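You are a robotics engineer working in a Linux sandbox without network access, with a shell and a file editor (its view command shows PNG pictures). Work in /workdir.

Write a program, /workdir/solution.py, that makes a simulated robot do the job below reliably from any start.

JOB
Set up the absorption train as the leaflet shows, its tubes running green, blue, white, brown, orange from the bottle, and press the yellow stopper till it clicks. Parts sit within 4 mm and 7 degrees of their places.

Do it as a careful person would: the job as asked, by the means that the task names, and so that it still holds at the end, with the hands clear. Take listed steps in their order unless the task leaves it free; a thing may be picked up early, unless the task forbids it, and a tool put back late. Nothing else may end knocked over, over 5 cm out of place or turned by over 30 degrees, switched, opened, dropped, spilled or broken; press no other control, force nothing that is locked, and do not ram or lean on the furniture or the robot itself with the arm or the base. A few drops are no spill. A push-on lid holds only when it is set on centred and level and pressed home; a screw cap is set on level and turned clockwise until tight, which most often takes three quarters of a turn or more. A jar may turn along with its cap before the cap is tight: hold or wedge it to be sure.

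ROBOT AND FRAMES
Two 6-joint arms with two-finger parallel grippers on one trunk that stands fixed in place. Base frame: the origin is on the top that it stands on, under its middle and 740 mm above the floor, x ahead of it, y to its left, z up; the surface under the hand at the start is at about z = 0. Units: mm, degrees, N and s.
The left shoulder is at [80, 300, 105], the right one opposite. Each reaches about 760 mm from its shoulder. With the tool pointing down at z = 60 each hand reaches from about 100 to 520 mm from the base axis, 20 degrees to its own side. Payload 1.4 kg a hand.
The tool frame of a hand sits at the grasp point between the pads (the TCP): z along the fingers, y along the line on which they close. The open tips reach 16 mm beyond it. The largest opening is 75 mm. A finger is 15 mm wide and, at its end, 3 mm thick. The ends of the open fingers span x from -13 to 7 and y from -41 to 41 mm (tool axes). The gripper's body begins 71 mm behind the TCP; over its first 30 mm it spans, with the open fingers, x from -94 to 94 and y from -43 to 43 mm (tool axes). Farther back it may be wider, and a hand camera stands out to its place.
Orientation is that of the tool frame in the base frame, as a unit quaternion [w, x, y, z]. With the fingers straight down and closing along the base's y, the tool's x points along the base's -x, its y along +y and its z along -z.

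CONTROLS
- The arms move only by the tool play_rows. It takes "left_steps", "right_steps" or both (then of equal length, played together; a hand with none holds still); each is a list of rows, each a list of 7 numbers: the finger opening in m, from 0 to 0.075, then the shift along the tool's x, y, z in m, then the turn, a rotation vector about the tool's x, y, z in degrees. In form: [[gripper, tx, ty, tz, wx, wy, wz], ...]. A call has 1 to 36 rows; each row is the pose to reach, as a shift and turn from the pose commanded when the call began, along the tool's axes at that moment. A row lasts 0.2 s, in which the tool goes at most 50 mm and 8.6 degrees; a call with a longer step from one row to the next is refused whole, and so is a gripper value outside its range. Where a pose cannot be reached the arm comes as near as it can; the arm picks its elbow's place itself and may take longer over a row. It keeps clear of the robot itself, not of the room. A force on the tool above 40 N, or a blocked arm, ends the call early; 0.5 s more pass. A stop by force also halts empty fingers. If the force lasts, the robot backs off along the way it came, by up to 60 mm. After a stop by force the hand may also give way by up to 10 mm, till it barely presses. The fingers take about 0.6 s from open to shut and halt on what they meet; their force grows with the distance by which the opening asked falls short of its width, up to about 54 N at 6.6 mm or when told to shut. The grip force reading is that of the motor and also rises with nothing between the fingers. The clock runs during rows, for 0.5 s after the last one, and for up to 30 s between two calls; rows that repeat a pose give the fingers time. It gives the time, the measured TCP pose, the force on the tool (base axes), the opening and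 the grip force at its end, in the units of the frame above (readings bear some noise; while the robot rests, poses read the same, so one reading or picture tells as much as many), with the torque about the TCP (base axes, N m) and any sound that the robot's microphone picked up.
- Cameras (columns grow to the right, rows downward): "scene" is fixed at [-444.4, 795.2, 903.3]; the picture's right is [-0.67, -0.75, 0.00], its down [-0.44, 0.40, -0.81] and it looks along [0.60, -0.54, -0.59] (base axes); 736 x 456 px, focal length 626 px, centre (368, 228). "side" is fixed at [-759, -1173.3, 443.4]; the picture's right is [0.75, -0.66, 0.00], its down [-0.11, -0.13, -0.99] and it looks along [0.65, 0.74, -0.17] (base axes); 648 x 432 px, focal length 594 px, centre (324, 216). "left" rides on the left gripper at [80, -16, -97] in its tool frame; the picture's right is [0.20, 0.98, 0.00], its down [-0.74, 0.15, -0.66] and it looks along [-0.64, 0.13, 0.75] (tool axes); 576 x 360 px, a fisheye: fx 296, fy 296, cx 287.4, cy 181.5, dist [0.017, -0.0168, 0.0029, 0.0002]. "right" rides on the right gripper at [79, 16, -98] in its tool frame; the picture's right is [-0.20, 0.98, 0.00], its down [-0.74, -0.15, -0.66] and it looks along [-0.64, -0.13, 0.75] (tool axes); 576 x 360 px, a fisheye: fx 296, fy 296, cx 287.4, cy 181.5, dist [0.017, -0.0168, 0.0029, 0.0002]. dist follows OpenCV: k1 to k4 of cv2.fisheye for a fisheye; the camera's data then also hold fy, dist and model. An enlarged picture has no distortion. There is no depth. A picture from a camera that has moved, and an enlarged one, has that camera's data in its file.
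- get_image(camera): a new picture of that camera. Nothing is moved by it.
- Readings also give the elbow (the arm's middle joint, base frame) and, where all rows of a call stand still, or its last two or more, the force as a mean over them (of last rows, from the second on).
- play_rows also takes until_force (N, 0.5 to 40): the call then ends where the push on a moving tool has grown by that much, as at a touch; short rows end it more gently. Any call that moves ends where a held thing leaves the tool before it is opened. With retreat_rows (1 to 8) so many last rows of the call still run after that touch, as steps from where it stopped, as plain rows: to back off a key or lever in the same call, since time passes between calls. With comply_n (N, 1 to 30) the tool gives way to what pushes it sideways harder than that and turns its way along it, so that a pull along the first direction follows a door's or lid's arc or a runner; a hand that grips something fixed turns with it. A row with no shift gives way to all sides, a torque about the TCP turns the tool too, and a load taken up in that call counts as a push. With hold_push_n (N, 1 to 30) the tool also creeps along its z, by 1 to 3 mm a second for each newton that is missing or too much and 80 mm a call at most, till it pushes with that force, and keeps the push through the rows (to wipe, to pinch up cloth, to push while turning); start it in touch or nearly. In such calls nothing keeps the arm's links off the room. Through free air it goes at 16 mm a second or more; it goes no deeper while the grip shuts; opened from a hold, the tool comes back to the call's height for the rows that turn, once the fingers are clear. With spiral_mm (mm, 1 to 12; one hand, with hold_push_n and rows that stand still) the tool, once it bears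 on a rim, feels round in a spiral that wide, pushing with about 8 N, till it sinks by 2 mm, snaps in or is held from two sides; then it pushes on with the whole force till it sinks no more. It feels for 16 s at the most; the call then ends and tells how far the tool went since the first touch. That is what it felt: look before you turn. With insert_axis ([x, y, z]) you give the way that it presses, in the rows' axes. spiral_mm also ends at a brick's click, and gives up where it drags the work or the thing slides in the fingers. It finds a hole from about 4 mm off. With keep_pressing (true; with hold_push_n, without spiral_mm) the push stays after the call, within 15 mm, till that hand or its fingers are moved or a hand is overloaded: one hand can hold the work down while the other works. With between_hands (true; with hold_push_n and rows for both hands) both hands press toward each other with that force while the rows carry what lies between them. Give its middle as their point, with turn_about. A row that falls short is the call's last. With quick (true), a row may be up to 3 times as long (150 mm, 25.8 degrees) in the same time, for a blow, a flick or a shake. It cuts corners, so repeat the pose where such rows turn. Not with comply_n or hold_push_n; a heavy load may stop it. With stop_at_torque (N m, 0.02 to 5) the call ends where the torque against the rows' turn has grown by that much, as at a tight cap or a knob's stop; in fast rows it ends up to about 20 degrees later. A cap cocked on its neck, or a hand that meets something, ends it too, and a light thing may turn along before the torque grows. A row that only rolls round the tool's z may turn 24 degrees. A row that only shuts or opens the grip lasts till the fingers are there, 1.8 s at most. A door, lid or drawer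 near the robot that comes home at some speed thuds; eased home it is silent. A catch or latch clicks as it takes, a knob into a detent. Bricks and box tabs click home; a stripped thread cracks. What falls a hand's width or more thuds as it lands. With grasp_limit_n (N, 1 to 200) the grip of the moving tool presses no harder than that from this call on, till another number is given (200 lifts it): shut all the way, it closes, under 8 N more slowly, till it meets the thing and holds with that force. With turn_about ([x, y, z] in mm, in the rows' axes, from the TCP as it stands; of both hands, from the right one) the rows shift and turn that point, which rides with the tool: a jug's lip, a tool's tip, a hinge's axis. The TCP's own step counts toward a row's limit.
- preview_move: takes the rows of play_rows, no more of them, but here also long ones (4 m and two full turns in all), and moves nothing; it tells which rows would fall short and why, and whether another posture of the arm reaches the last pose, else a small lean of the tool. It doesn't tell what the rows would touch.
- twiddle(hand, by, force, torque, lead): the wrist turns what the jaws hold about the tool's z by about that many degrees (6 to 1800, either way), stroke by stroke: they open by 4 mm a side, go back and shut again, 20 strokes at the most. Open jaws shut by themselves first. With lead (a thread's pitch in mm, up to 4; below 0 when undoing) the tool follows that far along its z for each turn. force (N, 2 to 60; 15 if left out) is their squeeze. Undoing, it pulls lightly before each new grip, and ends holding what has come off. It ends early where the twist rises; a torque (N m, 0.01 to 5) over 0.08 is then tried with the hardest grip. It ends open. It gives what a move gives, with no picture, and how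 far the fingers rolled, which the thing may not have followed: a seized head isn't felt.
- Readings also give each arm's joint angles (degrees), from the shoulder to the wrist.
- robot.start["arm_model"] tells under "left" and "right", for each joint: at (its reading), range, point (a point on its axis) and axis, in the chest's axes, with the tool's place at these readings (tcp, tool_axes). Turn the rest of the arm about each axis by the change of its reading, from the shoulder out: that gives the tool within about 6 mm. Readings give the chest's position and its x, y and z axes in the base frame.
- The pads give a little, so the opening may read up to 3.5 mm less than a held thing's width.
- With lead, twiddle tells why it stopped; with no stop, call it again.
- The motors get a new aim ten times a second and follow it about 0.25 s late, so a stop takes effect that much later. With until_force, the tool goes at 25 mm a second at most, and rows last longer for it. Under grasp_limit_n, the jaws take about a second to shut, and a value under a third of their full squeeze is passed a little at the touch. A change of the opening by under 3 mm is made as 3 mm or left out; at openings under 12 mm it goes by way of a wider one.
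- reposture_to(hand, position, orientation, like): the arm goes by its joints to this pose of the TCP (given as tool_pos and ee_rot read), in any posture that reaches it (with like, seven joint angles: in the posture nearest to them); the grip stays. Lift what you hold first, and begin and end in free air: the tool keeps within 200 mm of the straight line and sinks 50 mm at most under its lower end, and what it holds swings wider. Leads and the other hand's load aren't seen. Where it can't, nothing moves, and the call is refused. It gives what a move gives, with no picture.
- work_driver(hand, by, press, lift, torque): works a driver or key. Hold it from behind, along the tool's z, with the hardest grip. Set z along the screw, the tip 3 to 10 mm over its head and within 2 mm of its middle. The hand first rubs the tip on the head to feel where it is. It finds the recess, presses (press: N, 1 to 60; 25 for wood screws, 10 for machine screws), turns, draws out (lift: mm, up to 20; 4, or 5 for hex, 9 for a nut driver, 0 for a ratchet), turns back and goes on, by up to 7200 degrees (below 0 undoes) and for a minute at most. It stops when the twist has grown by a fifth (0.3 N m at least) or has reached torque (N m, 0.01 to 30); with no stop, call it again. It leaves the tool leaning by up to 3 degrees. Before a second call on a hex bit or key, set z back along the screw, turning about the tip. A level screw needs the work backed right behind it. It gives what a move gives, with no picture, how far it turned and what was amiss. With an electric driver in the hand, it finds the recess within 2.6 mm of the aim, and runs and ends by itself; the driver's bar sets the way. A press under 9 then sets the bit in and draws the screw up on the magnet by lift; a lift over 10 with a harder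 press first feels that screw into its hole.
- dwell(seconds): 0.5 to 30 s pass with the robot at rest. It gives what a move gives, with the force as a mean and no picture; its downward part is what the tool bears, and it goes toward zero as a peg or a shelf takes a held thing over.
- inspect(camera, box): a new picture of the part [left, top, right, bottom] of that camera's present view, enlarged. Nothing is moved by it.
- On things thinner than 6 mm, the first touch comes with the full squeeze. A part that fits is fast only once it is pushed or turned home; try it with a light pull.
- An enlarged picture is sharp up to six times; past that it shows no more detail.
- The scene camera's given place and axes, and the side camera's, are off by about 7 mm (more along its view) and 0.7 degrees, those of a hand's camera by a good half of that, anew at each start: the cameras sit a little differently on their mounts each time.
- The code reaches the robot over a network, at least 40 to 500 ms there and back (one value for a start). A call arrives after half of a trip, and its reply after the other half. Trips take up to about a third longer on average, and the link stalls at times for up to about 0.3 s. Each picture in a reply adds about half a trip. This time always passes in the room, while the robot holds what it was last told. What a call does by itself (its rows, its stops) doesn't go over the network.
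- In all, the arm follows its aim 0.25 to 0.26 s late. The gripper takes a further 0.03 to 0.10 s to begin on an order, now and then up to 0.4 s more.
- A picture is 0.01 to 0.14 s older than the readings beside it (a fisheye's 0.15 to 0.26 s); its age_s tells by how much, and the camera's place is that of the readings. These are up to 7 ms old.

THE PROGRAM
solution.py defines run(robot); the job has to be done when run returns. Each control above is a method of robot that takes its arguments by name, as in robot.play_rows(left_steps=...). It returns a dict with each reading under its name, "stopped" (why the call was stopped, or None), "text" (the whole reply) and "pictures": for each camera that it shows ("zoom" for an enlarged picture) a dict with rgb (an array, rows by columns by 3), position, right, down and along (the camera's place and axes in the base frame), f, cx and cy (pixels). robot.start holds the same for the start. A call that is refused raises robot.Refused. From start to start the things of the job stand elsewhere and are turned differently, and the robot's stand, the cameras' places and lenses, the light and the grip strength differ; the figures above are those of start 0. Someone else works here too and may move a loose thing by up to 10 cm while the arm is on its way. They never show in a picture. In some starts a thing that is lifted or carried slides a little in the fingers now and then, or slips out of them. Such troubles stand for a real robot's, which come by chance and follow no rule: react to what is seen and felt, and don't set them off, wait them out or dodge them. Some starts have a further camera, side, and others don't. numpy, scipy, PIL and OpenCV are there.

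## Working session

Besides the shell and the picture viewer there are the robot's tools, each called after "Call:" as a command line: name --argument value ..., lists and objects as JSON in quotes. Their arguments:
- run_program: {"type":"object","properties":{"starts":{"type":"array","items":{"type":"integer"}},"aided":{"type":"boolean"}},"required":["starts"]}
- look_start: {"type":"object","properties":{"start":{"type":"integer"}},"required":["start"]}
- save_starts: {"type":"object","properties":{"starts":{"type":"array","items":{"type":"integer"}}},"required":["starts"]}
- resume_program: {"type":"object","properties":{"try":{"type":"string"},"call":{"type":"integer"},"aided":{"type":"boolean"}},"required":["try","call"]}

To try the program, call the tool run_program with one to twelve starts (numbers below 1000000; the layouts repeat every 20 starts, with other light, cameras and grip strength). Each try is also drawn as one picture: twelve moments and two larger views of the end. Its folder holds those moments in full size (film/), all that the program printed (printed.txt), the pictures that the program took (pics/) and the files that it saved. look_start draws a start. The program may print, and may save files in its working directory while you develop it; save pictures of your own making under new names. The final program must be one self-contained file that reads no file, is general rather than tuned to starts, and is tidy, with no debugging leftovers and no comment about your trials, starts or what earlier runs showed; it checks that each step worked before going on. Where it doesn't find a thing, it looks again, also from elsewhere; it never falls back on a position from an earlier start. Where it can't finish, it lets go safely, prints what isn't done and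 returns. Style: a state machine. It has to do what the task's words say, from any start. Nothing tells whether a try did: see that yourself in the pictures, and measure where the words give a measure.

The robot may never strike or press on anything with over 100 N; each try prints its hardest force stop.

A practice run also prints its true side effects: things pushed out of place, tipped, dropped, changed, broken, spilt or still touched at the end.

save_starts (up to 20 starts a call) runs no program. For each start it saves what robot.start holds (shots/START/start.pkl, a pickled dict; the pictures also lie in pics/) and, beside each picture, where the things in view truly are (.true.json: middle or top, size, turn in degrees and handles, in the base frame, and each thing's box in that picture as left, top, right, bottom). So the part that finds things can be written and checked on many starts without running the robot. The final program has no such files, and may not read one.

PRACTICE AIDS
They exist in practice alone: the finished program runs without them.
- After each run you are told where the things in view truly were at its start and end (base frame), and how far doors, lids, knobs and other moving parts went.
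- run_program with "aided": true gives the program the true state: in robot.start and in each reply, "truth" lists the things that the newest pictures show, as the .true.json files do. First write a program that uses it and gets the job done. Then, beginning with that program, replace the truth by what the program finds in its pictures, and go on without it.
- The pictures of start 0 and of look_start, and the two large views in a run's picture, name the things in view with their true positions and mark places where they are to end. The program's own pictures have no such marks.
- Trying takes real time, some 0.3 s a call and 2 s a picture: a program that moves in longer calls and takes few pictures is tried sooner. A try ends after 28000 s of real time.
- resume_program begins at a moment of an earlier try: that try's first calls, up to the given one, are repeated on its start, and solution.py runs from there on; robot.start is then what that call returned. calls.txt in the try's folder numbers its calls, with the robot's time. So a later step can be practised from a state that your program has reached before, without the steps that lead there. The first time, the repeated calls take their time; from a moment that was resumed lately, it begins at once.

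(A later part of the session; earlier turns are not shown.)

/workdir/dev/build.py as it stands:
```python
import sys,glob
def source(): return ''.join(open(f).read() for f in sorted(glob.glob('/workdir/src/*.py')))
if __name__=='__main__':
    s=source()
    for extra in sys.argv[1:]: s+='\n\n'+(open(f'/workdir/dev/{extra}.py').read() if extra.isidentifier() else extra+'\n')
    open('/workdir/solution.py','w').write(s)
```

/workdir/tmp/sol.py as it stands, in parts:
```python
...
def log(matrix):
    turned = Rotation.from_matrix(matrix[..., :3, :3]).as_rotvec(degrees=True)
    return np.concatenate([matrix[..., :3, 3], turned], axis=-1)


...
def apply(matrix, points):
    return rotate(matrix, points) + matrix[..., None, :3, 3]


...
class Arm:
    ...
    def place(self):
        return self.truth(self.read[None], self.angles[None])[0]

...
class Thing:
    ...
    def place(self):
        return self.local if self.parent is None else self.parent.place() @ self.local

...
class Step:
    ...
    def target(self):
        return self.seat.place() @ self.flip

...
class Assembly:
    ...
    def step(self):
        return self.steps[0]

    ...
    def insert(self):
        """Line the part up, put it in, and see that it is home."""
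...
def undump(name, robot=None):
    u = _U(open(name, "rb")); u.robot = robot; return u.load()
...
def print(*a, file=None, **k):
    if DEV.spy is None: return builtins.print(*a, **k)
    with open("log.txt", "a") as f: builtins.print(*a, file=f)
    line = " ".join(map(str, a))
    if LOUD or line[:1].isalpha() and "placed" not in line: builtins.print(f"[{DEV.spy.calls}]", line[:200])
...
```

View /workdir/runs/055_start98/film.png

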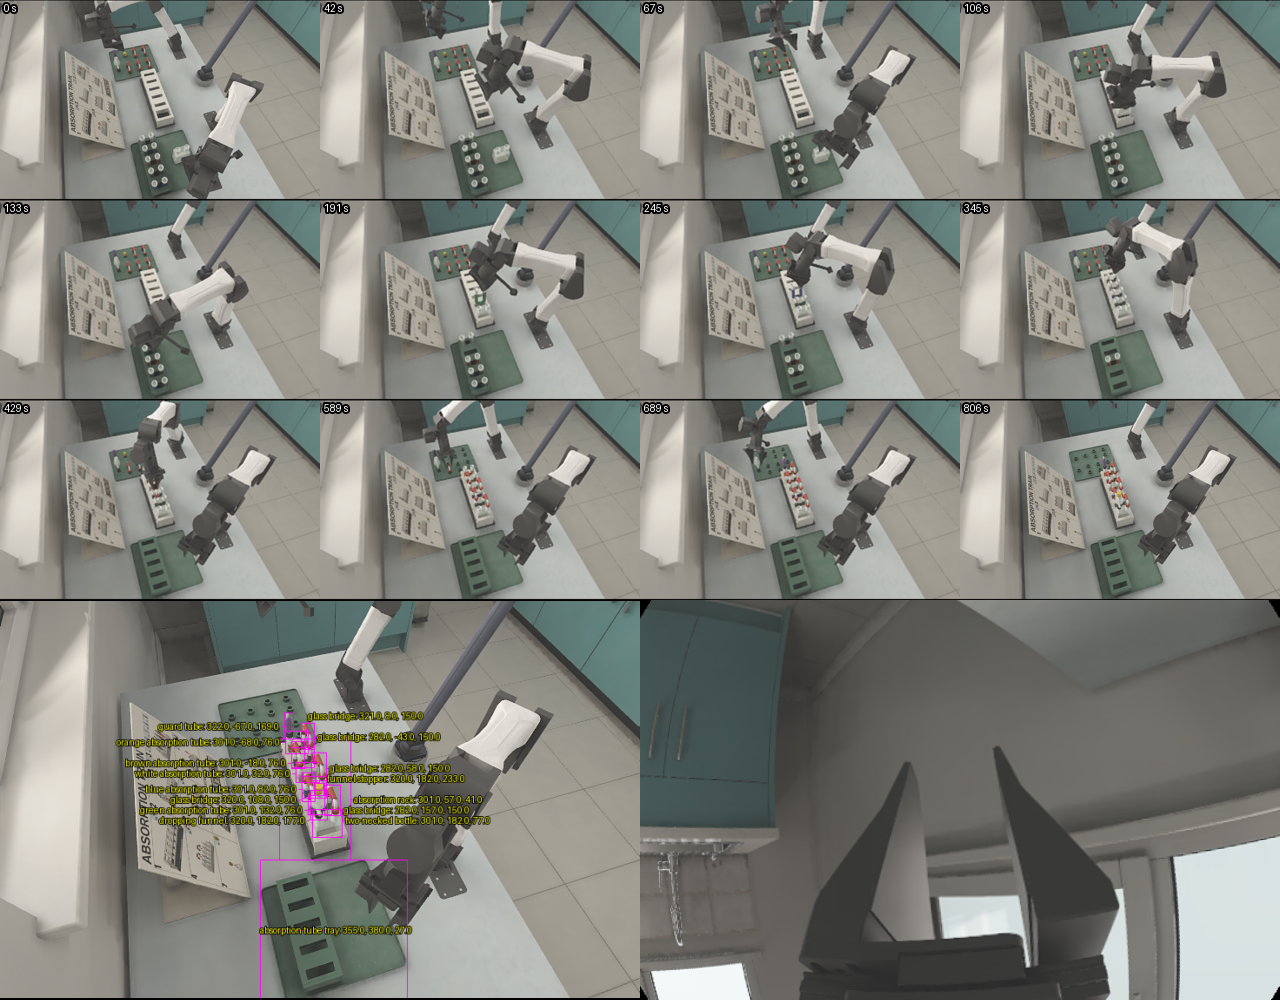

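```bash
cd /workdir && awk '/== approach green/,/== approach blue/' runs/055_start98/log.txt | cut -c1-200 | head -150
```

```text
== approach green tube call 79 t=127.1
  way 22 3 0.5s [22.  15.9]
  (80) l n=17 at [376.3 335.9 151.8] lag [ 0.4 -0.4  1.   0.  -0.1  0.2] F [-1.2 -0.5  0.7] w 36.7 g 0.0   
  (81) l n=1 at [376.2 336.4 152. ] lag [ 0.3  0.1  1.2  0.1 -0.1  0.4] F [ 0.2 -0.4 -0.1] w 36.7 g 0.1   
    [82] l tube stand 0.81 d=[ 0.  -0.4  0.   0.2 -0.1  0.3]
    [82] l green tube 0.89 d=[-0.7 -0.4 -0.1 -0.2 -0.   0. ]
   grasp az -54 tilt 25 point [  0. -19. 113.]
== grasp green tube call 82 t=134.0
  (83) l n=5 at [374.4 337.4 119.3] lag [-0.4 -0.  -0.8  0.1  0.4  0.2] F [1.  0.2 1.4] w 36.7 g 0.2   
  (84) l n=1 at [374.5 337.3 119.4] lag [-0.4 -0.1 -0.7  0.1  0.4  0.2] F [1.  0.2 0.1] w 36.7 g 0.0   
    [85] l green tube 0.86 d=[-0.3  0.2  0.3  0.1  0.   0.1]
    [85] l fingers 0.79 d=[ 0.  0.  0. -0. -0.  0.]
  (86) l n=3 at [374.2 336.9 120.3] lag [-1.2 -0.4 -0.8 -0.1  0.4  0.2] F [ 1.9 -0.8  0.4] w 36.7 g 0.1   
  (87) l n=3 at [374.2 337.2 120.3] lag [-1.2 -0.2 -0.8 -0.2  0.4  0.1] F [1.1 0.2 0.6] w 19.4 g 45.5 {'grasp_limit_n': 50}  
== lift green tube call 87 t=140.7
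  (88) l n=7 at [373.4 337.7 182.8] lag [-1.5  0.2 -1.8 -0.1  0.1  0.3] F [ 0.5 -0.6 -1.3] w 19.4 g 45.0   
  (89) l n=1 at [373.4 337.9 182.7] lag [-1.5  0.3 -1.9 -0.1  0.1  0.3] F [-0.1  0.2 -1.5] w 19.4 g 45.0   
    [90] l green tube 0.82 d=[-0.3 -0.   0.2  0.2  0.4  1.3]
== carry green tube call 90 t=143.7
  way 22 5 1.9s [13.1 15. ]
  (91) l n=24 at [270.4 135.2 211.7] lag [-0.9  1.3 -1.8  0.4  0.7 -0.2] F [ 1.8 -1.1  1.1] w 19.4 g 45.1   
  (92) l n=1 at [270.2 134.9 211.6] lag [-1.1  1.  -1.9  0.5  0.8 -0.3] F [ 0.7 -0.5  0.3] w 19.4 g 45.2   
    [93] l rack 0.83 d=[ 1.4 -0.7  0.6  0.  -0.3 -0.1]
    [93] l green tube 0.87 d=[-1.7 -1.4 -1.6 -0.7  0.6  2.2]
== insert green tube call 93 t=152.7
  (94) l n=4 at [270.  134.8 210.3] lag [-1.2  1.6 -1.7  0.5  0.4  0.4] F [ 0.7 -1.5  0.9] w 19.4 g 44.8   
  (95) l n=1 at [270.2 135.1 210.2] lag [-1.   1.9 -1.8  0.6  0.5  0.4] F [ 0.3 -0.8 -0.4] w 19.4 g 44.5   
    [96] l rack 0.83 d=[ 0.4  0.4  0.3  0.1 -0.1  0. ]
    [96] l green tube 0.83 d=[ 0. -0.  0. -0. -0.  0.]
  (97) l n=3 at [269.6 133.6 201.1] lag [-1.7  0.9 -2.   0.6  0.5  0.2] F [ 1.7 -1.   1.8] w 19.4 g 44.4   
  (98) l n=7 at [269.8 135.1 185.1] lag [-1.6  2.1  6.8 -0.1 -0.3  0.7] F [-0.1 -0.7  4.6] w 19.4 g 44.6   
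  lower_in True 51.0
  (99) l n=7 at [270.2 134.5 140.8] lag [-1.1  1.5 12.6 -0.6 -0.6  1.4] F [-2.4  0.2 10.2] w 19.4 g 44.9   
  (100) l n=1 at [270.2 134.4 140.8] lag [-1.1  1.5 12.6 -0.6 -0.6  1.4] F [-1.9  0.5  9. ] w 19.4 g 45.4   
    [101] l rack 0.80 d=[ 0.9  0.3 -0.2  0.  -0.2 -0. ]
    [101] l green tube 0.79 d=[-0.1 -0.1 -0.  -0.1  0.1 -0. ]
insert: the green tube doesn't go home
== retry green tube call 101 t=162.6
  (102) l n=1 at [269.9 134.8 141.3] lag [-1.1  1.5 12.5 -0.6 -0.6  1.4] F [-1.4  0.4  9.4] w 19.4 g 44.6   
    [103] l green tube 0.81 d=[-1.2 -1.1 -0.  -0.5  0.8 -1.6]
  (104) l n=8 at [270.  134.4 211.1] lag [-1.4  0.8 -1.8  0.2  0.4  0.3] F [-1.2  0.  -2.4] w 19.4 g 44.5   
== carry green tube call 104 t=167.1
  way 22 1 0.0s [13.2 20. ]
  (105) l n=4 at [270.8 134.  218.2] lag [-0.7  1.  -1.8  0.   0.2 -0. ] F [-0.1  0.4 -0.9] w 19.4 g 45.0   
  (106) l n=1 at [270.8 134.  218.2] lag [-0.7  1.  -1.8  0.   0.2 -0. ] F [-0.3  0.4 -1. ] w 19.4 g 45.3   
    [107] l rack 0.83 d=[ 0.6 -0.5  0.4 -0.  -0.2 -0.1]
    [107] l green tube 0.84 d=[ 0.5  0.3 -0.1  0.1 -0.3  0.7]
== insert green tube call 107 t=169.5
  (108) l n=3 at [270.2 134.7 212.1] lag [-1.   1.5 -0.1  0.2  0.5  0.3] F [-0.3  0.3 -0.2] w 19.4 g 44.8   
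  (109) l n=1 at [270.3 134.7 212.1] lag [-0.9  1.5 -0.1  0.2  0.5  0.3] F [ 0.  -0.5  0.1] w 19.4 g 45.0   
    [110] l rack 0.83 d=[ 0.1  0.2  0.3  0.1 -0.1 -0. ]
    [110] l green tube 0.85 d=[ 0.3  0.3  0.   0.1 -0.2  0.5]
  (111) l n=3 at [269.6 134.1 200.8] lag [-0.9  0.6 -1.2  0.6  0.7  0.4] F [ 0.2 -0.2 -1.2] w 19.4 g 45.2   
  (112) l n=7 at [268.8 135.3 183.3] lag [-1.5  1.5  5.9 -0.2 -0.2  0.7] F [1.  0.  5.1] w 19.4 g 45.2   
  lower_in True 49.3
  (113) l n=7 at [269.6 135.  140.5] lag [-1.3  1.9 13.2 -0.7 -0.6  1.2] F [-2.7  0.7  6.6] w 19.4 g 45.0   
  (114) l n=1 at [269.5 135.1 140.5] lag [-1.4  2.  13.2 -0.6 -0.5  1.1] F [-2.1  0.4  7.9] w 19.4 g 45.7   
    [115] l rack 0.80 d=[ 0.5 -0.  -0.4 -0.  -0.1 -0.1]
    [115] l green tube 0.79 d=[ 0.   0.2  0.   0.1 -0.   0.2]
insert: the green tube doesn't go home
== retry green tube call 115 t=179.1
  (116) l n=1 at [269.4 135.3 141.1] lag [-1.4  2.  13.2 -0.8 -0.5  1.2] F [-2.1  0.1  8.4] w 19.4 g 45.0   
    [117] l green tube 0.82 d=[-1.1 -1.   0.1 -0.5  0.6 -1.4]
  (118) l n=8 at [269.2 136.3 210.1] lag [-1.2  2.  -1.8  0.3  0.5  0.3] F [-1.3  0.2 -2.7] w 19.4 g 45.4   
== carry green tube call 118 t=183.6
  way 22 1 0.0s [12.5 13.8]
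  (119) l n=4 at [262.  145.3 222.2] lag [-0.6  0.8 -2.4  0.3  0.5  0. ] F [ 0.1 -0.6 -1.6] w 19.4 g 45.6   
  (120) l n=1 at [262.  145.3 222.2] lag [-0.6  0.8 -2.4  0.3  0.5  0. ] F [ 0.1  0.3 -2. ] w 19.4 g 45.0   
    [121] l rack 0.83 d=[ 0.   0.7  0.5  0.1 -0.1  0.1]
    [121] l green tube 0.84 d=[ 0.4  0.3 -0.1  0.1 -0.2  0.7]
== insert green tube call 121 t=186.0
  (122) l n=4 at [270.  134.8 213.3] lag [-1.   2.   0.9  0.1  0.1 -0. ] F [0.2 1.1 1.2] w 19.4 g 45.0   
  (123) l n=1 at [269.9 134.9 213.4] lag [-1.1  2.1  1.   0.1  0.1  0.1] F [-0.6  0.6  0.5] w 19.4 g 45.7   
    [124] l rack 0.83 d=[ 0.7 -1.   0.1 -0.  -0.1 -0.1]
    [124] l green tube 0.83 d=[ 0.4  0.5  0.   0.2 -0.2  0.6]
  (125) l n=3 at [270.2 133.2 202. ] lag [-1.1  2.1  0.5  0.2  0.5  0.2] F [ 0.8 -0.7  0.4] w 19.4 g 44.8   
  (126) l n=7 at [268.8 133.7 181.9] lag [-2.5  3.   5.9 -0.1  0.1  0.5] F [-1.2  0.2  5.7] w 19.4 g 45.2   
  lower_in True 47.7
  (127) l n=7 at [270.5 134.  134.3] lag [-0.7  2.   8.3 -0.3 -0.2  1.1] F [-0.9 -1.   6.5] w 19.4 g 44.9   
  (128) l n=1 at [270.5 134.1 134.3] lag [-0.7  2.1  8.3 -0.3 -0.2  1.1] F [-1.2 -0.1  6.2] w 19.4 g 45.2   
    [129] l rack 0.78 d=[ 0.7  0.1 -0.1 -0.1 -0.2 -0. ]
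    [129] l green tube 0.78 d=[ 0.1  0.1  0.   0.1 -0.1  0.1]
  insert State.RELEASE 0.6
== release green tube call 129 t=195.8
  (130) l n=1 at [270. 134. 135.] lag [-1.3  1.6  2.7  0.2  0.3  0.2] F [ 0.9 -0.5  2.7] w 19.4 g 45.5   
  (131) l n=3 at [270.6 133.4 134.9] lag [-0.7  0.9  2.6  0.1  0.   0.2] F [0.3 0.4 1.8] w 37.5 g 0.1   
  (132) l n=5 at [271.1 133.5 170.4] lag [ 0.6  0.3 -0.4 -0.2 -0.   0.1] F [-0.4  0.9 -0.9] w 37.5 g 0.0   
== check green tube call 132 t=200.6
  (133) l n=1 at [271.1 133.5 170.4] lag [ 0.6  0.3 -0.4 -0.2 -0.   0.1] F [-1.2 -0.2 -0.4] w 37.5 g 0.1   
    [134] l rack 0.88 d=[ 0.3 -0.1  0.1 -0.1 -0.1  0.1]
    [134] l green tube 0.80 d=[-0.3  0.4  0.3  0.8  0.4  0.1]
  green tube placed [ 0.4  0.2  0.3  0.4 -0.8  0.1]
== next green tube call 134 t=201.5
== approach blue tube call 134 t=201.5
== approach green-blue bridge call 259 t=394.1
  way 22 1 0.0s [20.1 22. ]
  (260) l n=20 at [279.5 454.3 246.6] lag [-1.5 -0.6 -1.2 -0.5  0.3  0.2] F [-0.9 -1.8 -0.5] w 37.0 g 0.0   
  way 22 1 0.0s [22.  20.7]
  (261) r n=21 at [ 267.7 -324.6   81.1] lag [ 1.9 -0.6  1.6 -0.  -0.7 -0.8] F [ 0.4 -1.7  2.2] w 29.2 g 0.0   
  (262) r n=1 at [ 267.4 -324.6   80.7] lag [ 1.6 -0.6  1.1  0.  -0.6 -0.4] F [ 0.1 -0.5 -0.3] w 29.2 g 0.0   
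    [263] r tray 0.62 d=[-1.9 -5.2 -0.4 -1.1  0.1  0.2]
    [263] r green-blue bridge 0.86 d=[-0.2  0.3 -0.4 -0.1 -0.2  0.1]
   grasp az 91 tilt 35 point [ 0.  0. 44.]
== grasp green-blue bridge call 263 t=406.5
  (264) r n=3 at [ 265.3 -323.3   77.7] lag [ 0.9 -0.4 -0.3  0.3 -0.5 -0.3] F [-0.2  0.8  0.3] w 29.2 g 0.0   
  (265) r n=5 at [ 265.4 -322.6   50.4] lag [ 0.9  0.2  1.7  0.3 -0.2 -0.1] F [ 0.7 -0.4  1. ] w 29.2 g 0.1   
  (266) r n=1 at [ 265.2 -322.5   50.4] lag [ 0.8  0.3  1.7  0.3 -0.2  0. ] F [ 0.4 -0.7  0.9] w 29.2 g 0.1   
    [267] r green-blue bridge 0.85 d=[-0.1 -0.3 -0.1  0.   0.1 -0.1]
    [267] r fingers 0.80 d=[0.  0.1 0.  0.1 0.  0.1]
  (268) r n=3 at [ 265.3 -323.5   49.1] lag [ 0.9 -0.2  1.5  0.3 -0.1  0.2] F [-0.2 -0.5  1. ] w 29.2 g 0.0   
  (269) r n=3 at [ 264.6 -322.5   48.3] lag [0.3 0.8 0.7 0.2 0.2 0.1] F [-1.5  0.1  0.7] w 11.3 g 50.9 {'grasp_limit_n': 50}  
== lift green-blue bridge call 269 t=414.7
  (270) r n=5 at [ 263.6 -322.    75. ] lag [-0.1  0.4 -2.   0.3  0.  -0. ] F [ 0.1  0.4 -0.6] w 11.1 g 50.7   
  (271) r n=1 at [ 264.  -322.1   75.4] lag [ 0.3  0.3 -1.6  0.2 -0.1 -0.1] F [-0.3 -0.4 -1.3] w 11.1 g 50.7   
    [272] r green-blue bridge 0.75 d=[0.1 1.9 0.7 2.4 0.6 0.5]
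== carry green-blue bridge call 272 t=417.3
  way 22 4 0.7s [14.5 14.9]
  (273) r n=28 at [309.8 101.9 198.4] lag [ 0.1 -1.2  1.1 -0.2 -0.  -0. ] F [-0.7 -1.8 -1.3] w 11.1 g 50.4   
  (274) r n=1 at [309.8 101.9 198.4] lag [ 0.1 -1.2  1.1 -0.  -0.1  0.1] F [-1.6 -1.7 -1. ] w 11.3 g 50.9   
    [275] r rack 0.89 d=[ 0.6 -3.5 -1.2 -0.6 -0.1 -0.1]
    [275] r green tube 0.75 d=[-0.1 -0.2 -0.2 -0.2  0.2 -0. ]
    [275] r blue tube 0.73 d=[-0.1  0.  -0.2 -0.1  0.   0. ]
    [275] r green-blue bridge 0.72 d=[-0.1  0.6 -0.   0.8  0.2 -0.1]
== insert green-blue bridge call 275 t=426.3
  (276) r n=3 at [311.  102.1 191. ] lag [ 0.6 -1.  -1.8 -0.4 -0.1 -0.1] F [-4.7 -3.6 -3.4] w 11.3 g 50.5   
  (277) r n=1 at [310.7 102.2 191.1] lag [ 0.3 -0.9 -1.6 -0.4 -0.1 -0.1] F [ 0.2 -1.5 -0.8] w 11.3 g 50.8   
    [278] r rack 0.86 d=[ 0.6  1.4  0.1  0.1 -0.  -0.2]
    [278] r green tube 0.75 d=[ 0.3  0.2  0.1 -0.1  0.  -0.1]
    [278] r blue tube 0.77 d=[ 0.1 -0.1  0.  -0.2  0.   0. ]
    [278] r green-blue bridge 0.73 d=[ 0.   0.2  0.   0.2  0.  -0. ]
  (279) r n=3 at [310.3 103.2 180.7] lag [ 0.  -0.4 -4.5 -1.2  0.  -0.1] F [1.6 2.2 0.4] w 11.1 g 50.7   
  (280) r n=3 at [310.8 103.5 184.3] lag [ 0.3  0.2 -3.  -0.6  0.1 -0. ] F [3.3 5.3 3.5] w 11.3 g 51.0   
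  (281) r n=4 at [310.6 102.3 169.5] lag [ 0.1 -0.4 -2.7 -0.5  0.1 -0.1] F [1.3 0.9 0.6] w 11.1 g 50.4   
  lower_in True 0.4
  (282) r n=1 at [310.9 103.5 168.9] lag [ 0.4  0.5  4.8  0.4 -0.3 -0.1] F [1.6 0.6 3.8] w 11.1 g 49.8   
  (283) r n=1 at [310.9 103.4 168.9] lag [ 0.4  0.4  4.8  0.4 -0.3 -0.1] F [1.6 1.2 3. ] w 11.1 g 50.0   
    [284] r rack 0.95 d=[-0.1 -0.5 -0.3 -0.2  0.1 -0.1]
    [284] r green tube 0.71 d=[-0.1 -0.   0.1 -0.  -0.3 -0. ]
    [284] r blue tube 0.77 d=[ 0.  -0.2 -0.3 -0.1  0.2 -0. ]
    [284] r green-blue bridge 0.83 d=[ 0.2  0.1  0.1  0.1 -0.3 -0. ]
  insert State.RELEASE 0.3
== release green-blue bridge call 284 t=436.9
  (285) r n=1 at [310.5 103.1 170.1] lag [ 0.2 -0.3 -0.2 -0.4 -0.1 -0.1] F [3.4 4.4 2.3] w 11.1 g 50.7   
  (286) r n=3 at [310.8 103.2 168.8] lag [ 0.4 -0.2 -1.5 -0.3  0.2 -0. ] F [0.9 1.1 0.6] w 29.2 g 0.0   
  (287) r n=5 at [311.3 103.  206.7] lag [ 0.3 -0.1  2.   0.4 -0.2  0.1] F [-1.9 -1.3 -2.1] w 29.2 g 0.1   
== check green-blue bridge call 287 t=441.9
  (288) r n=1 at [311.2 102.9 206.8] lag [ 0.2 -0.1  2.1  0.4 -0.4  0. ] F [-1.6 -1.7 -0.4] w 29.2 g 0.1   
    [289] r rack 0.86 d=[ 0.4 -0.1 -0.  -0.1  0.  -0.1]
    [289] r green tube 0.72 d=[ 0.1  0.   0.1 -0.5 -0.1 -0.1]
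    [289] r blue tube 0.73 d=[ 0.1 -0.3 -0.3  0.   0.2 -0.2]
```

```bash
cd /workdir && grep -h -o "\(insert\|lift\|carry\|grasp\|approach\|check\|press\|survey\|search\|put_back\): .*" runs/04[4-9]_*/printed.txt runs/05[3-5]_*/printed.txt | sed 's/\(green\|blue\|white\|brown\|orange\|bottle\)-[a-z]* bridge/bridge/; s/\(green\|blue\|white\|brown\|orange\) tube/tube/' | sort | uniq -c | sort -rn; ls -d runs/04[4-9]_* runs/05[3-5]_* | wc -l
```

```text
     13 approach: the stopper isn't where it was
     10 insert: the tube doesn't go home
      9 insert: the tube doesn't go in
      8 approach: the tube isn't where it was
      5 lift: the tube isn't in the hand
      5 insert: the bridge doesn't go in
      4 put_back: the tube doesn't go back
      4 carry: the place for the funnel isn't seen
      3 put_back: no clear way for the left arm
      3 carry: no clear way for the left arm
      2 lift: the bottle isn't in the hand
      2 carry: the left arm was held back
      2 carry: the bridge isn't seen in the hand
      1 put_back: the left arm was held back
      1 press: emulated tipping
      1 insert: the funnel doesn't go in
      1 grasp: the stopper isn't between the fingers
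      1 grasp: the fingers didn't close on the stopper
      1 carry: the right arm was stopped on its way
      1 carry: the left arm was stopped on its way
67
```

```bash
cd /workdir && grep -l "tube doesn't go home" runs/0[345]*/printed.txt | while read f; do echo $f $(grep -c "tube doesn't go home" $f); done; cat dev/load.py | head -60; cat dev/tail.py | head -120
```

```text
runs/030_start10/printed.txt 1
runs/032_start10/printed.txt 1
runs/032_start12/printed.txt 1
runs/032_start13/printed.txt 1
runs/045_start48/printed.txt 4
runs/046_start44/printed.txt 1
runs/046_start51/printed.txt 1
runs/052_start8/printed.txt 1
runs/054_start77/printed.txt 1
runs/055_start92/printed.txt 1
runs/055_start98/printed.txt 2
import sys,types,pickle,json,time,glob,os
sys.path.insert(0,'/workdir/dev')
from build import source
open('/workdir/tmp/sol.py','w').write(source()+'\n\n'+open('/workdir/dev/tail.py').read())
sys.path.insert(0,'/workdir/tmp')
import sol
from sol import *
from PIL import Image
np.set_printoptions(precision=2,suppress=True,linewidth=200)
def overlay(world,arm,shot,things,scale=1,anywhere=False):
    im=cv2.resize(shot.rgb,None,fx=scale,fy=scale,interpolation=cv2.INTER_CUBIC)
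    for t in things:
        v=world.view(arm,t); E=world.edges(shot,t,v,world.screens(arm,t) if t in world.things else [],anywhere)
        if len(E)==0: continue
        u,n=shot.project(v,E); d,c=shot.edges_near(u,n,E[:,6:],2)
        for p,ok in zip(u,(c*np.exp(-d*d)).max(1)):
            p=(p+.5)*scale-.5; cv2.circle(im,(int(p[0]*16),int(p[1]*16)),10,(0,255,255) if ok>0.4 else (255,0,255),-1,cv2.LINE_AA,4)
    return np.ascontiguousarray(im[::-1,::-1])
def sheet(ims,cols,out='/workdir/tmp/a.png'):
    w=max(i.shape[1] for i in ims); h=max(i.shape[0] for i in ims)
    W=np.zeros((h*((len(ims)+cols-1)//cols),w*cols,3),np.uint8)
    for k,i in enumerate(ims): W[(k//cols)*h:(k//cols)*h+i.shape[0],(k%cols)*w:(k%cols)*w+i.shape[1]]=i
    Image.fromarray(W).save(out)

def rundir(r): r=str(r); return glob.glob('/workdir/runs/%03d_start%s'%(int(r.split('.')[0]),r.split('.')[1] if '.' in r else '*'))[0]
def getlook(run,n): return sol.undump(f'{rundir(run)}/look{n:03d}.pkl')
def getstate(run,n): return sol.undump(f'{rundir(run)}/state{n:03d}.pkl')[0]
def named(a,name): return [t for t in a.world.things if t.name.startswith(name)]
def fitshape(cases,make,p,steps,rounds=3,doubt=np.diag([2,2,2,1.5,1.5,1.5])**2):
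    """cases: (world,arm,shot,thing); coordinate descent on shape parameters"""
    views=[w.view(a,t) for w,a,sh,t in cases]; scr=[w.screens(a,t) for w,a,sh,t in cases]
    def merit(p,keep=False):
        S=make(**p); tot=[]
        for k,(w,a,sh,t) in enumerate(cases):
            t.shape=S; at=lambda v:w.edges(sh,t,v,scr[k])
            st,_,share,n=sh.polish(lambda s:views[k]@exp(s),doubt,np.zeros(6),at); tot.append(share)
            if keep: views[k]=views[k]@exp(st)
        return np.mean(tot)
    best=merit(p,True); steps=dict(steps)
    for r in range(rounds):
        for k,s in steps.items():
            c=[(merit({**p,k:p[k]+s*m}),m) for m in(-3,-2,-1,1,2,3)]
            v,m=max(c)
            if v>best: p[k]=round(p[k]+s*m,2); best=merit(p,True)
        steps={k:s*.6 for k,s in steps.items()}; print(round(best,3),p)
    S=make(**p); ims=[]
    for k,(w,a,sh,t) in enumerate(cases):
        t.shape=S; t.local=t.local@inv(w.view(a,t))@views[k]; ims.append(overlay(w,a,sh,[t]))
    return ims
# ---- development hooks
import pickle, time, os, io, traceback
np.set_printoptions(precision=1, suppress=True, linewidth=200)
SHARED = {n: v for n, v in list(globals().items()) if isinstance(v, Shape)}
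SHARED.update({f"grip{n}{i}": g for n, s in list(SHARED.items()) for i, g in enumerate(GRIPS.get(s, []))})
class _P(pickle.Pickler):
    def persistent_id(s, o):
        if isinstance(o, Spy): return "robot"
        if isinstance(o, (Shape, Grip)):
            for n, v in SHARED.items():
                if v is o: return n
        if isinstance(o, State): return "state:" + o.name
        if isinstance(o, type) and globals().get(o.__name__) is o: return "class:" + o.__name__
    def reducer_override(s, o):
        if isinstance(o, Shot): return (Shot, (o.picture,))
        return NotImplemented
class _U(pickle.Unpickler):
    robot = None
    def persistent_load(s, n):
        if n == "robot": return s.robot
        if n.startswith("state:"): return State[n[6:]]
        if n.startswith("class:"): return globals()[n[6:]]
        return SHARED[n]
def dump(o, name):
    with open(name, "wb") as f: _P(f).dump(o)
def undump(name, robot=None):
    u = _U(open(name, "rb")); u.robot = robot; return u.load()
class Spy:
    def __init__(s, robot): s.robot, s.start, s.Refused, s.calls, s.truth, s.time = robot, robot.start, robot.Refused, 0, {}, 0
    def __getattr__(s, n):
        f = getattr(s.robot, n)
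        def call(**k):
            s.calls += 1
            r = f(**k); s.last = r; s.time = r.get("time", s.time)
            if r.get("truth"): s.truth = r["truth"]
            return r
        return call
DEV = type("D", (), dict(n=0, fits=[], moves=[], shot=None, spy=None, verbose=1, a=None))
_shot = Shot.__init__
def shot_init(s, p): _shot(s, p); s.picture = p
Shot.__init__ = shot_init
def draw(world, arm, shot, fits):
    im = shot.rgb.copy()
    for t, share, anywhere in fits:
        v = world.view(arm, t); E = world.edges(shot, t, v, world.screens(arm, t) if t in world.things else [], anywhere)
        if len(E) == 0: continue
        u, n = shot.project(v, E); d, c = shot.edges_near(u, n, E[:, 6:], 2)
        for p, ok in zip(u, (c * np.exp(-d * d)).max(1)):
            cv2.circle(im, (int(p[0] * 16), int(p[1] * 16)), 10, (0, 255, 255) if ok > 0.4 else (255, 0, 255) if share else (255, 0, 0), -1, cv2.LINE_AA, 4)
    return np.ascontiguousarray(im[::-1, ::-1])
_pic = Hands.picture
def picture(s, arm, focus=None):
    shot = _pic(s, arm, focus); DEV.n = DEV.spy.calls; DEV.fits = []
    dump((DEV.a, arm, shot), f"look{DEV.n:03d}.pkl"); return shot
Hands.picture = picture
_loc = World.locate
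def locate(s, arm, shot, thing, anywhere=False, **k):
    before = s.view(arm, thing); t = time.time(); r = _loc(s, arm, shot, thing, anywhere, **k)
    if DEV.spy is None: return r
    DEV.fits.append((thing, r, anywhere)); d = log(inv(before) @ s.view(arm, thing))
    print(f"    [{DEV.n}] {arm.name[0]} {thing.name} {r:.2f} d={d}" + (f" {time.time()-t:.0f}s" if time.time() - t > 1 else ""))
    im = draw(s, arm, shot, DEV.fits)
    cv2.putText(im, f"{DEV.n} " + " ".join(f"{t.name[:6]}:{r:.2f}" for t, r, _ in DEV.fits), (3, 14), 0, 0.45, (255, 255, 0), 1, cv2.LINE_AA)
    cv2.imwrite(f"o{DEV.n:03d}.jpg", im[..., ::-1], [1, 92]); return r
World.locate = locate
_play = Hands.play
def play(s, arm, commands, **k):
    goal = commands[-1]; start = arm.read; r = _play(s, arm, commands, **k); last = DEV.spy.last; arm.force = np.array(last[arm.name + "_ft_force"])
    DEV.moves.append((DEV.spy.calls, arm.name, goal, arm.read, arm.force, r))
    extra = {a: b for a, b in last.items() if not any(w in a for w in ("left", "right", "chest", "pictures", "text", "time", "truth", "so far")) and b}
    if extra: builtins.print(f"[{DEV.spy.calls}]", DEV.a.state.name, str(extra)[:150])
    if DEV.verbose or not r or extra:
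        print(f"  ({DEV.spy.calls}) {arm.name[0]} n={len(commands)} at {arm.place()[:3, 3]} lag {difference(goal, arm.read)} F {arm.force} w {arm.width} g {last[arm.name + '_gripper_force']}", k or "", "" if r else "SHORT " + str([a for a in last if "reach" in a]), extra or "")
    return r
Hands.play = play
def wrap(name):
    f = getattr(Assembly, name)
    def g(s):
        if DEV.spy is None: return f(s)
        dump((s, DEV.spy.calls), f"state{DEV.spy.calls:03d}.pkl")
        print(f"== {name} {s.step.part.name if s.steps else ''} call {DEV.spy.calls} t={DEV.spy.time}")
        if STOP_AT and s.steps and STOP_AT(s, name): return State.DONE
        r = f(s)
        if name == "approach" and s.step.grip is not None:
            z = (s.step.part.place() @ s.step.grasp)[:3, 2]; print(f"   grasp az {heading(z):.0f} tilt {angle(z, np.array([0, 0, -1])):.0f} point {s.step.grip.point}")
        return r
    setattr(Assembly, name, g)
for st in State:
    if st is not State.DONE: wrap(st.name.lower())
RESUME, STOP_AT, AFTER = None, None, None
import builtins
def print(*a, file=None, **k):
    if DEV.spy is None: return builtins.print(*a, **k)
    with open("log.txt", "a") as f: builtins.print(*a, file=f)
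    line = " ".join(map(str, a))
    if LOUD or line[:1].isalpha() and "placed" not in line: builtins.print(f"[{DEV.spy.calls}]", line[:200])
LOUD = False
def trace(*a): print(' ', *[round(float(x), 1) if isinstance(x, float) else x for x in a])
def run(robot):
    DEV.spy = spy = Spy(robot)
    try:
        if RESUME:
            a, spy.calls = undump(RESUME, spy)
        else:
            a = Assembly(spy)
        DEV.a = a
        if "experiment" in globals(): experiment(a)
        else: a.run()
        if AFTER: AFTER(a)
    except Exception: builtins.print(traceback.format_exc()[-700:])
    pickle.dump(DEV.moves, open("moves.pkl", "wb"))
    print("real", time.process_time())
def _after(name, f):
    g0 = getattr(Assembly, name)
    def g(s, *a, **k):
        r = g0(s, *a, **k)
        if DEV.spy is not None: f(s, r)
        return r
    setattr(Assembly, name, g)
for _n in ("tip_in", "peck_in", "lower_in", "insert"): _after(_n, lambda s, r, n=_n: trace(n, r, s.height()))
```

```bash
cd /workdir && cat > tmp/o9.py <<'E'
import sys; sys.path.insert(0,'/workdir/dev')
from load import *
import re
rows=[]
for d in sorted(glob.glob('runs/04[5-9]_*')+glob.glob('runs/05*')):
    if not os.path.exists(d+'/log.txt'): continue
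    t=open(d+'/log.txt').read()
    for m in re.finditer(r"(doesn't go home\n== retry|== release) (\w+) tube call (\d+)",t):
        if m[2]=='guard': continue
        try: a,_=undump(f'{d}/state{int(m[3]):03d}.pkl')
        except Exception as e: continue
        if a.step.part.parent is not a.arm: continue
        v=log(inv(a.step.target())@a.step.part.place()); mouth=apply(inv(a.step.target())@a.step.part.place(),np.array([[0,0,27.]]))[0]
        bad=m[1][0]=='d'
        rows.append(np.r_[bad,v,mouth[:2]])
        if bad: print(d[5:],m[2],v,mouth[:2],a.step.grip.point,getattr(a.arm,'force',None))
R=np.array(rows); print(len(R),R[:,0].sum()); print(np.percentile(R[R[:,0]==0],[2,16,50,84,98],axis=0))
E
python3 tmp/o9.py
```

```text
046_start44 white [ 0.75  1.08  3.76  0.36 -0.68  1.62] [0.44 0.91] [  0. -19. 113.] [-1.6  1.5  2.7]
046_start51 blue [ 1.47  2.9   7.43  1.56 -0.07 -2.93] [1.41 2.17] [  0. -19. 113.] [-4.  -0.3 10.5]
052_start8 orange [ 0.64  1.41  7.18  1.   -0.96  0.64] [0.19 0.93] [  0. -19. 113.] [-0.4  1.1  2.1]
054_start77 white [ 0.9   1.43  4.69  0.76 -0.59  0.98] [0.62 1.07] [  0. -19. 113.] [-0.8  1.   1.2]
055_start92 blue [ 1.27  2.29  6.78  1.63 -0.73 -0.85] [0.92 1.53] [  0. -19. 113.] [-1.7  0.4  8. ]
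055_start98 green [ 0.64  1.95  7.48  1.04 -0.87  1.21] [0.23 1.46] [  0. -19. 113.] [-1.9  0.5  9. ]
055_start98 green [ 0.55  1.86  7.29  1.29 -1.04  0.99] [0.06 1.25] [  0. -19. 113.] [-2.1  0.4  7.9]
241 7.0
[[ 0.   -0.74 -0.53 -0.02 -0.06 -1.07 -0.57 -0.75 -0.58]
 [ 0.   -0.41 -0.12  0.28  0.17 -0.7  -0.29 -0.53 -0.26]
 [ 0.    0.01  0.4   0.41  0.4  -0.43  0.09 -0.19  0.21]
 [ 0.    0.55  1.05  0.6   0.72 -0.18  0.46  0.29  0.74]
 [ 0.    1.02  1.68  0.9   1.05  0.07  1.01  0.65  1.42]]
```

```bash
cd /workdir && ls runs/055_start94 | grep -v "^look\|^state\|^o[0-9]" ; ls runs/055_start94/film | head -30; awk '/== approach funnel/,/== approach stopper/' runs/055_start94/log.txt | grep -v "^  (" | cut -c1-160; for d in runs/05[345]_*; do echo -n "$d "; awk '/== approach funnel/,/== approach stopper/' $d/log.txt | grep "\] [lr] funnel" | sed 's/.*funnel \([0-9.]*\) d=.* \(-\?[0-9.]*\) *\]/\1(\2)/' | tr '\n' ' '; echo; done
```

```text
calls.txt
film
film.png
log.txt
moves.pkl
pics
printed.txt
solution.py
00_0s.png
01_26s.png
02_59s.png
03_101s.png
04_128s.png
05_166s.png
06_209s.png
07_269s.png
08_338s.png
09_475s.png
10_589s.png
11_726s.png
== approach funnel call 398 t=591.4
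  way 22 5 6.7s [21.7 12.1]
    [401] r tray 0.94 d=[-0.6 -0.   0.3 -0.2  0.2  0.2]
    [401] r funnel 0.60 d=[ 0.3 -0.1 -0.9  0.2  0.1 -0.5]
   grasp az 66 tilt 50 point [ 0.  0. 70.]
== grasp funnel call 401 t=606.1
    [404] r funnel 0.62 d=[ 0.5  0.1 -0.3 -0.1 -0.2 -0.1]
    [404] r fingers 0.88 d=[-0. -0.  0. -0.  0.  0.]
== lift funnel call 406 t=612.3
    [409] r funnel 0.61 d=[-1.1  0.1  0.7  0.2  0.4  4.2]
== carry funnel call 410 t=616.6
  way 22 3 1.4s [18.8 15. ]
    [413] r rack 0.00 d=[-0.  0.  0.  0. -0.  0.]
    [413] r bottle 0.79 d=[ 0.1 -0.3  0.4 -0.1 -0.1  0. ]
    [413] r funnel 0.59 d=[-0.4 -0.3 -3.4 -0.2  0.3 10.5]
== insert funnel call 413 t=624.2
    [416] r rack 0.00 d=[-0. -0.  0. -0.  0. -0.]
    [416] r bottle 0.00 d=[-0. -0.  0.  0. -0.  0.]
    [416] r funnel 0.51 d=[-0.4  0.2 -0.1 -0.1  0.1  0.4]
  lower_in True 0.4
    [424] r rack 0.91 d=[ 1.   0.1  0.1 -0.  -0.2 -0. ]
    [424] r bottle 0.74 d=[-0.7 -0.2  0.1 -0.2  0.  -0.2]
    [424] r funnel 0.58 d=[ 0.3 -0.2  0.1 -0.1 -0.2 -0.3]
  insert State.RELEASE 0.3
== release funnel call 424 t=636.7
== check funnel call 427 t=641.3
    [429] r rack 0.00 d=[ 0.  0.  0.  0. -0.  0.]
    [429] r bottle 0.00 d=[ 0.  0.  0. -0. -0. -0.]
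    [429] r funnel 0.66 d=[-1.1  0.8 -0.2  0.2  0.1 -1.9]
  funnel placed [ 0.5  0.6 -0.2  0.  -0.1 -1.8]
== next funnel call 429 t=642.2
== approach stopper call 429 t=642.2
runs/053_start108 
runs/053_start86 0.75() 0.70() 0.58(2.1) 0.64(-0.6) 0.66(-0.6) 0.71(0.1) 0.69(-0.6) 
runs/053_start88 0.74(0.1) 0.77() 0.73(0.1) 0.68(-0.3) 0.65(0.1) 0.75(0.) 0.79(0.6) 
runs/053_start89 0.79() 0.63() 0.67(1.9) 0.64(0.4) 0.65(-0.2) 0.62(-0.1) 0.75(-1.3) 
runs/054_start128 0.57(-0.1) 0.58(0.1) 0.55(-1.3) 0.50(0.2) 0.52(0.4) 0.59(0.3) 0.71(0.6) 
runs/054_start74 0.61(-0.8) 0.59() 0.60(-0.2) 0.70(0.1) 0.71() 0.76(0.1) 0.76() 
runs/054_start75 0.60(-0.7) 0.56() 0.60(-0.1) 0.58() 0.59(0.1) 0.69(-0.4) 0.70(-0.1) 
runs/054_start77 0.71(0.4) 0.69(0.1) 0.66(0.3) 0.63(-0.6) 0.63(-0.3) 0.73(-0.2) 0.75(1.3) 
runs/054_start78 0.60(-0.6) 0.61(-0.1) 0.58(-0.1) 0.57(-0.6) 0.60(-0.3) 0.66(-0.1) 0.68(1.2) 
runs/054_start79 0.70(-0.5) 0.57(0.3) 0.61(-1.6) 0.64(-0.1) 0.63() 0.66(0.3) 0.72(1.7) 
runs/054_start80 0.67(-0.7) 0.58(-0.1) 0.63(5.2) 0.64(0.2) 0.60(-0.1) 0.67(0.1) 0.67(-0.7) 
runs/054_start81 0.58(0.8) 0.59(0.1) 0.54(3.3) 0.60(-0.8) 0.59(-0.) 0.63() 0.64(0.2) 
runs/054_start82 0.62(-0.3) 0.58() 0.63(3.6) 0.62(-4.3) 0.58(0.1) 0.62(-0.1) 0.67(-0.4) 
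runs/054_start83 0.67(-0.5) 0.65() 0.62(0.6) 0.64(-0.5) 0.62(-0.3) 0.61(-0.4) 0.74(-0.3) 
runs/054_start84 0.58(-0.3) 0.54() 0.55(1.5) 0.61(0.5) 0.62(0.3) 0.60(0.4) 0.63(-3.2) 
runs/054_start85 0.69(-0.6) 0.60() 0.64(-1.1) 0.59(-0.2) 0.61(-0.1) 0.67(-0.1) 0.69(1.9) 
runs/055_start101 0.62(-0.8) 0.62() 0.65(-0.1) 0.66(-0.1) 0.66() 0.72(-0.2) 0.73(1.8) 
runs/055_start87 0.71(-0.2) 0.58() 0.60(1.4) 0.62() 0.60() 0.61(-0.3) 0.74(-1.7) 
runs/055_start91 0.70(-0.2) 0.68(-0.3) 0.64(1.4) 0.58(0.1) 0.61(0.1) 0.59(0.1) 0.75() 
runs/055_start92 0.70(-0.5) 0.60(0.1) 0.61(1.4) 0.56(-0.2) 0.56(0.3) 0.59(0.3) 0.72(-0.6) 
runs/055_start94 0.60(-0.5) 0.62(-0.1) 0.61(4.2) 0.59(10.5) 0.51(0.4) 0.58(-0.3) 0.66(-1.9) 
runs/055_start96 0.78(0.1) 0.66() 0.71(-0.1) 0.65(0.2) 0.67(0.4) 0.70() 0.79(-0.3) 
runs/055_start97 0.66(-0.3) 0.71(0.1) 0.65() 0.61(-0.2) 0.63() 0.68(-0.2) 0.71(0.4) 
runs/055_start98 0.67(-0.4) 0.58() 0.59(0.1) 0.58(-0.6) 0.64(-0.4) 0.65(0.1) 0.67(1.8) 
```

```bash
cd /workdir && cat dev/m.py | head -20; python3 dev/m.py 55.94 3 1.2 404 409 413 416 424 429
```

```text
import sys,glob,cv2,numpy as np
# usage: m.py run cols scale n n n ...   (overlays; p123 = raw picture; f3 = film)
R=lambda r:glob.glob('/workdir/runs/%03d_start%s'%(int(r.split('.')[0]),r.split('.')[1] if '.' in r else '*'))[0]; run=R(sys.argv[1]); cols=int(sys.argv[2]); sc=float(sys.argv[3]); ims=[]
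for n in sys.argv[4:]:
    if ':' in n: run=R(n.split(':')[0]); n=n.split(':')[1]
    if n[0]=='f': im=cv2.imread(sorted(glob.glob(run+'/film/*.*g'))[int(n[1:])])
    else: im=cv2.imread(f'{run}/o{int(n):03d}.jpg')
    ims.append(cv2.resize(im,None,fx=sc,fy=sc,interpolation=cv2.INTER_AREA if sc<1 else cv2.INTER_CUBIC))
w=max(i.shape[1] for i in ims); rows=[]
for k in range(0,len(ims),cols):
    r=ims[k:k+cols]; W=np.zeros((max(i.shape[0] for i in r),w*cols,3),np.uint8)
    for j,i in enumerate(r): W[:i.shape[0],j*w:j*w+i.shape[1]]=i
    rows.append(W)
cv2.imwrite('/workdir/tmp/a.png',np.vstack(rows))
```

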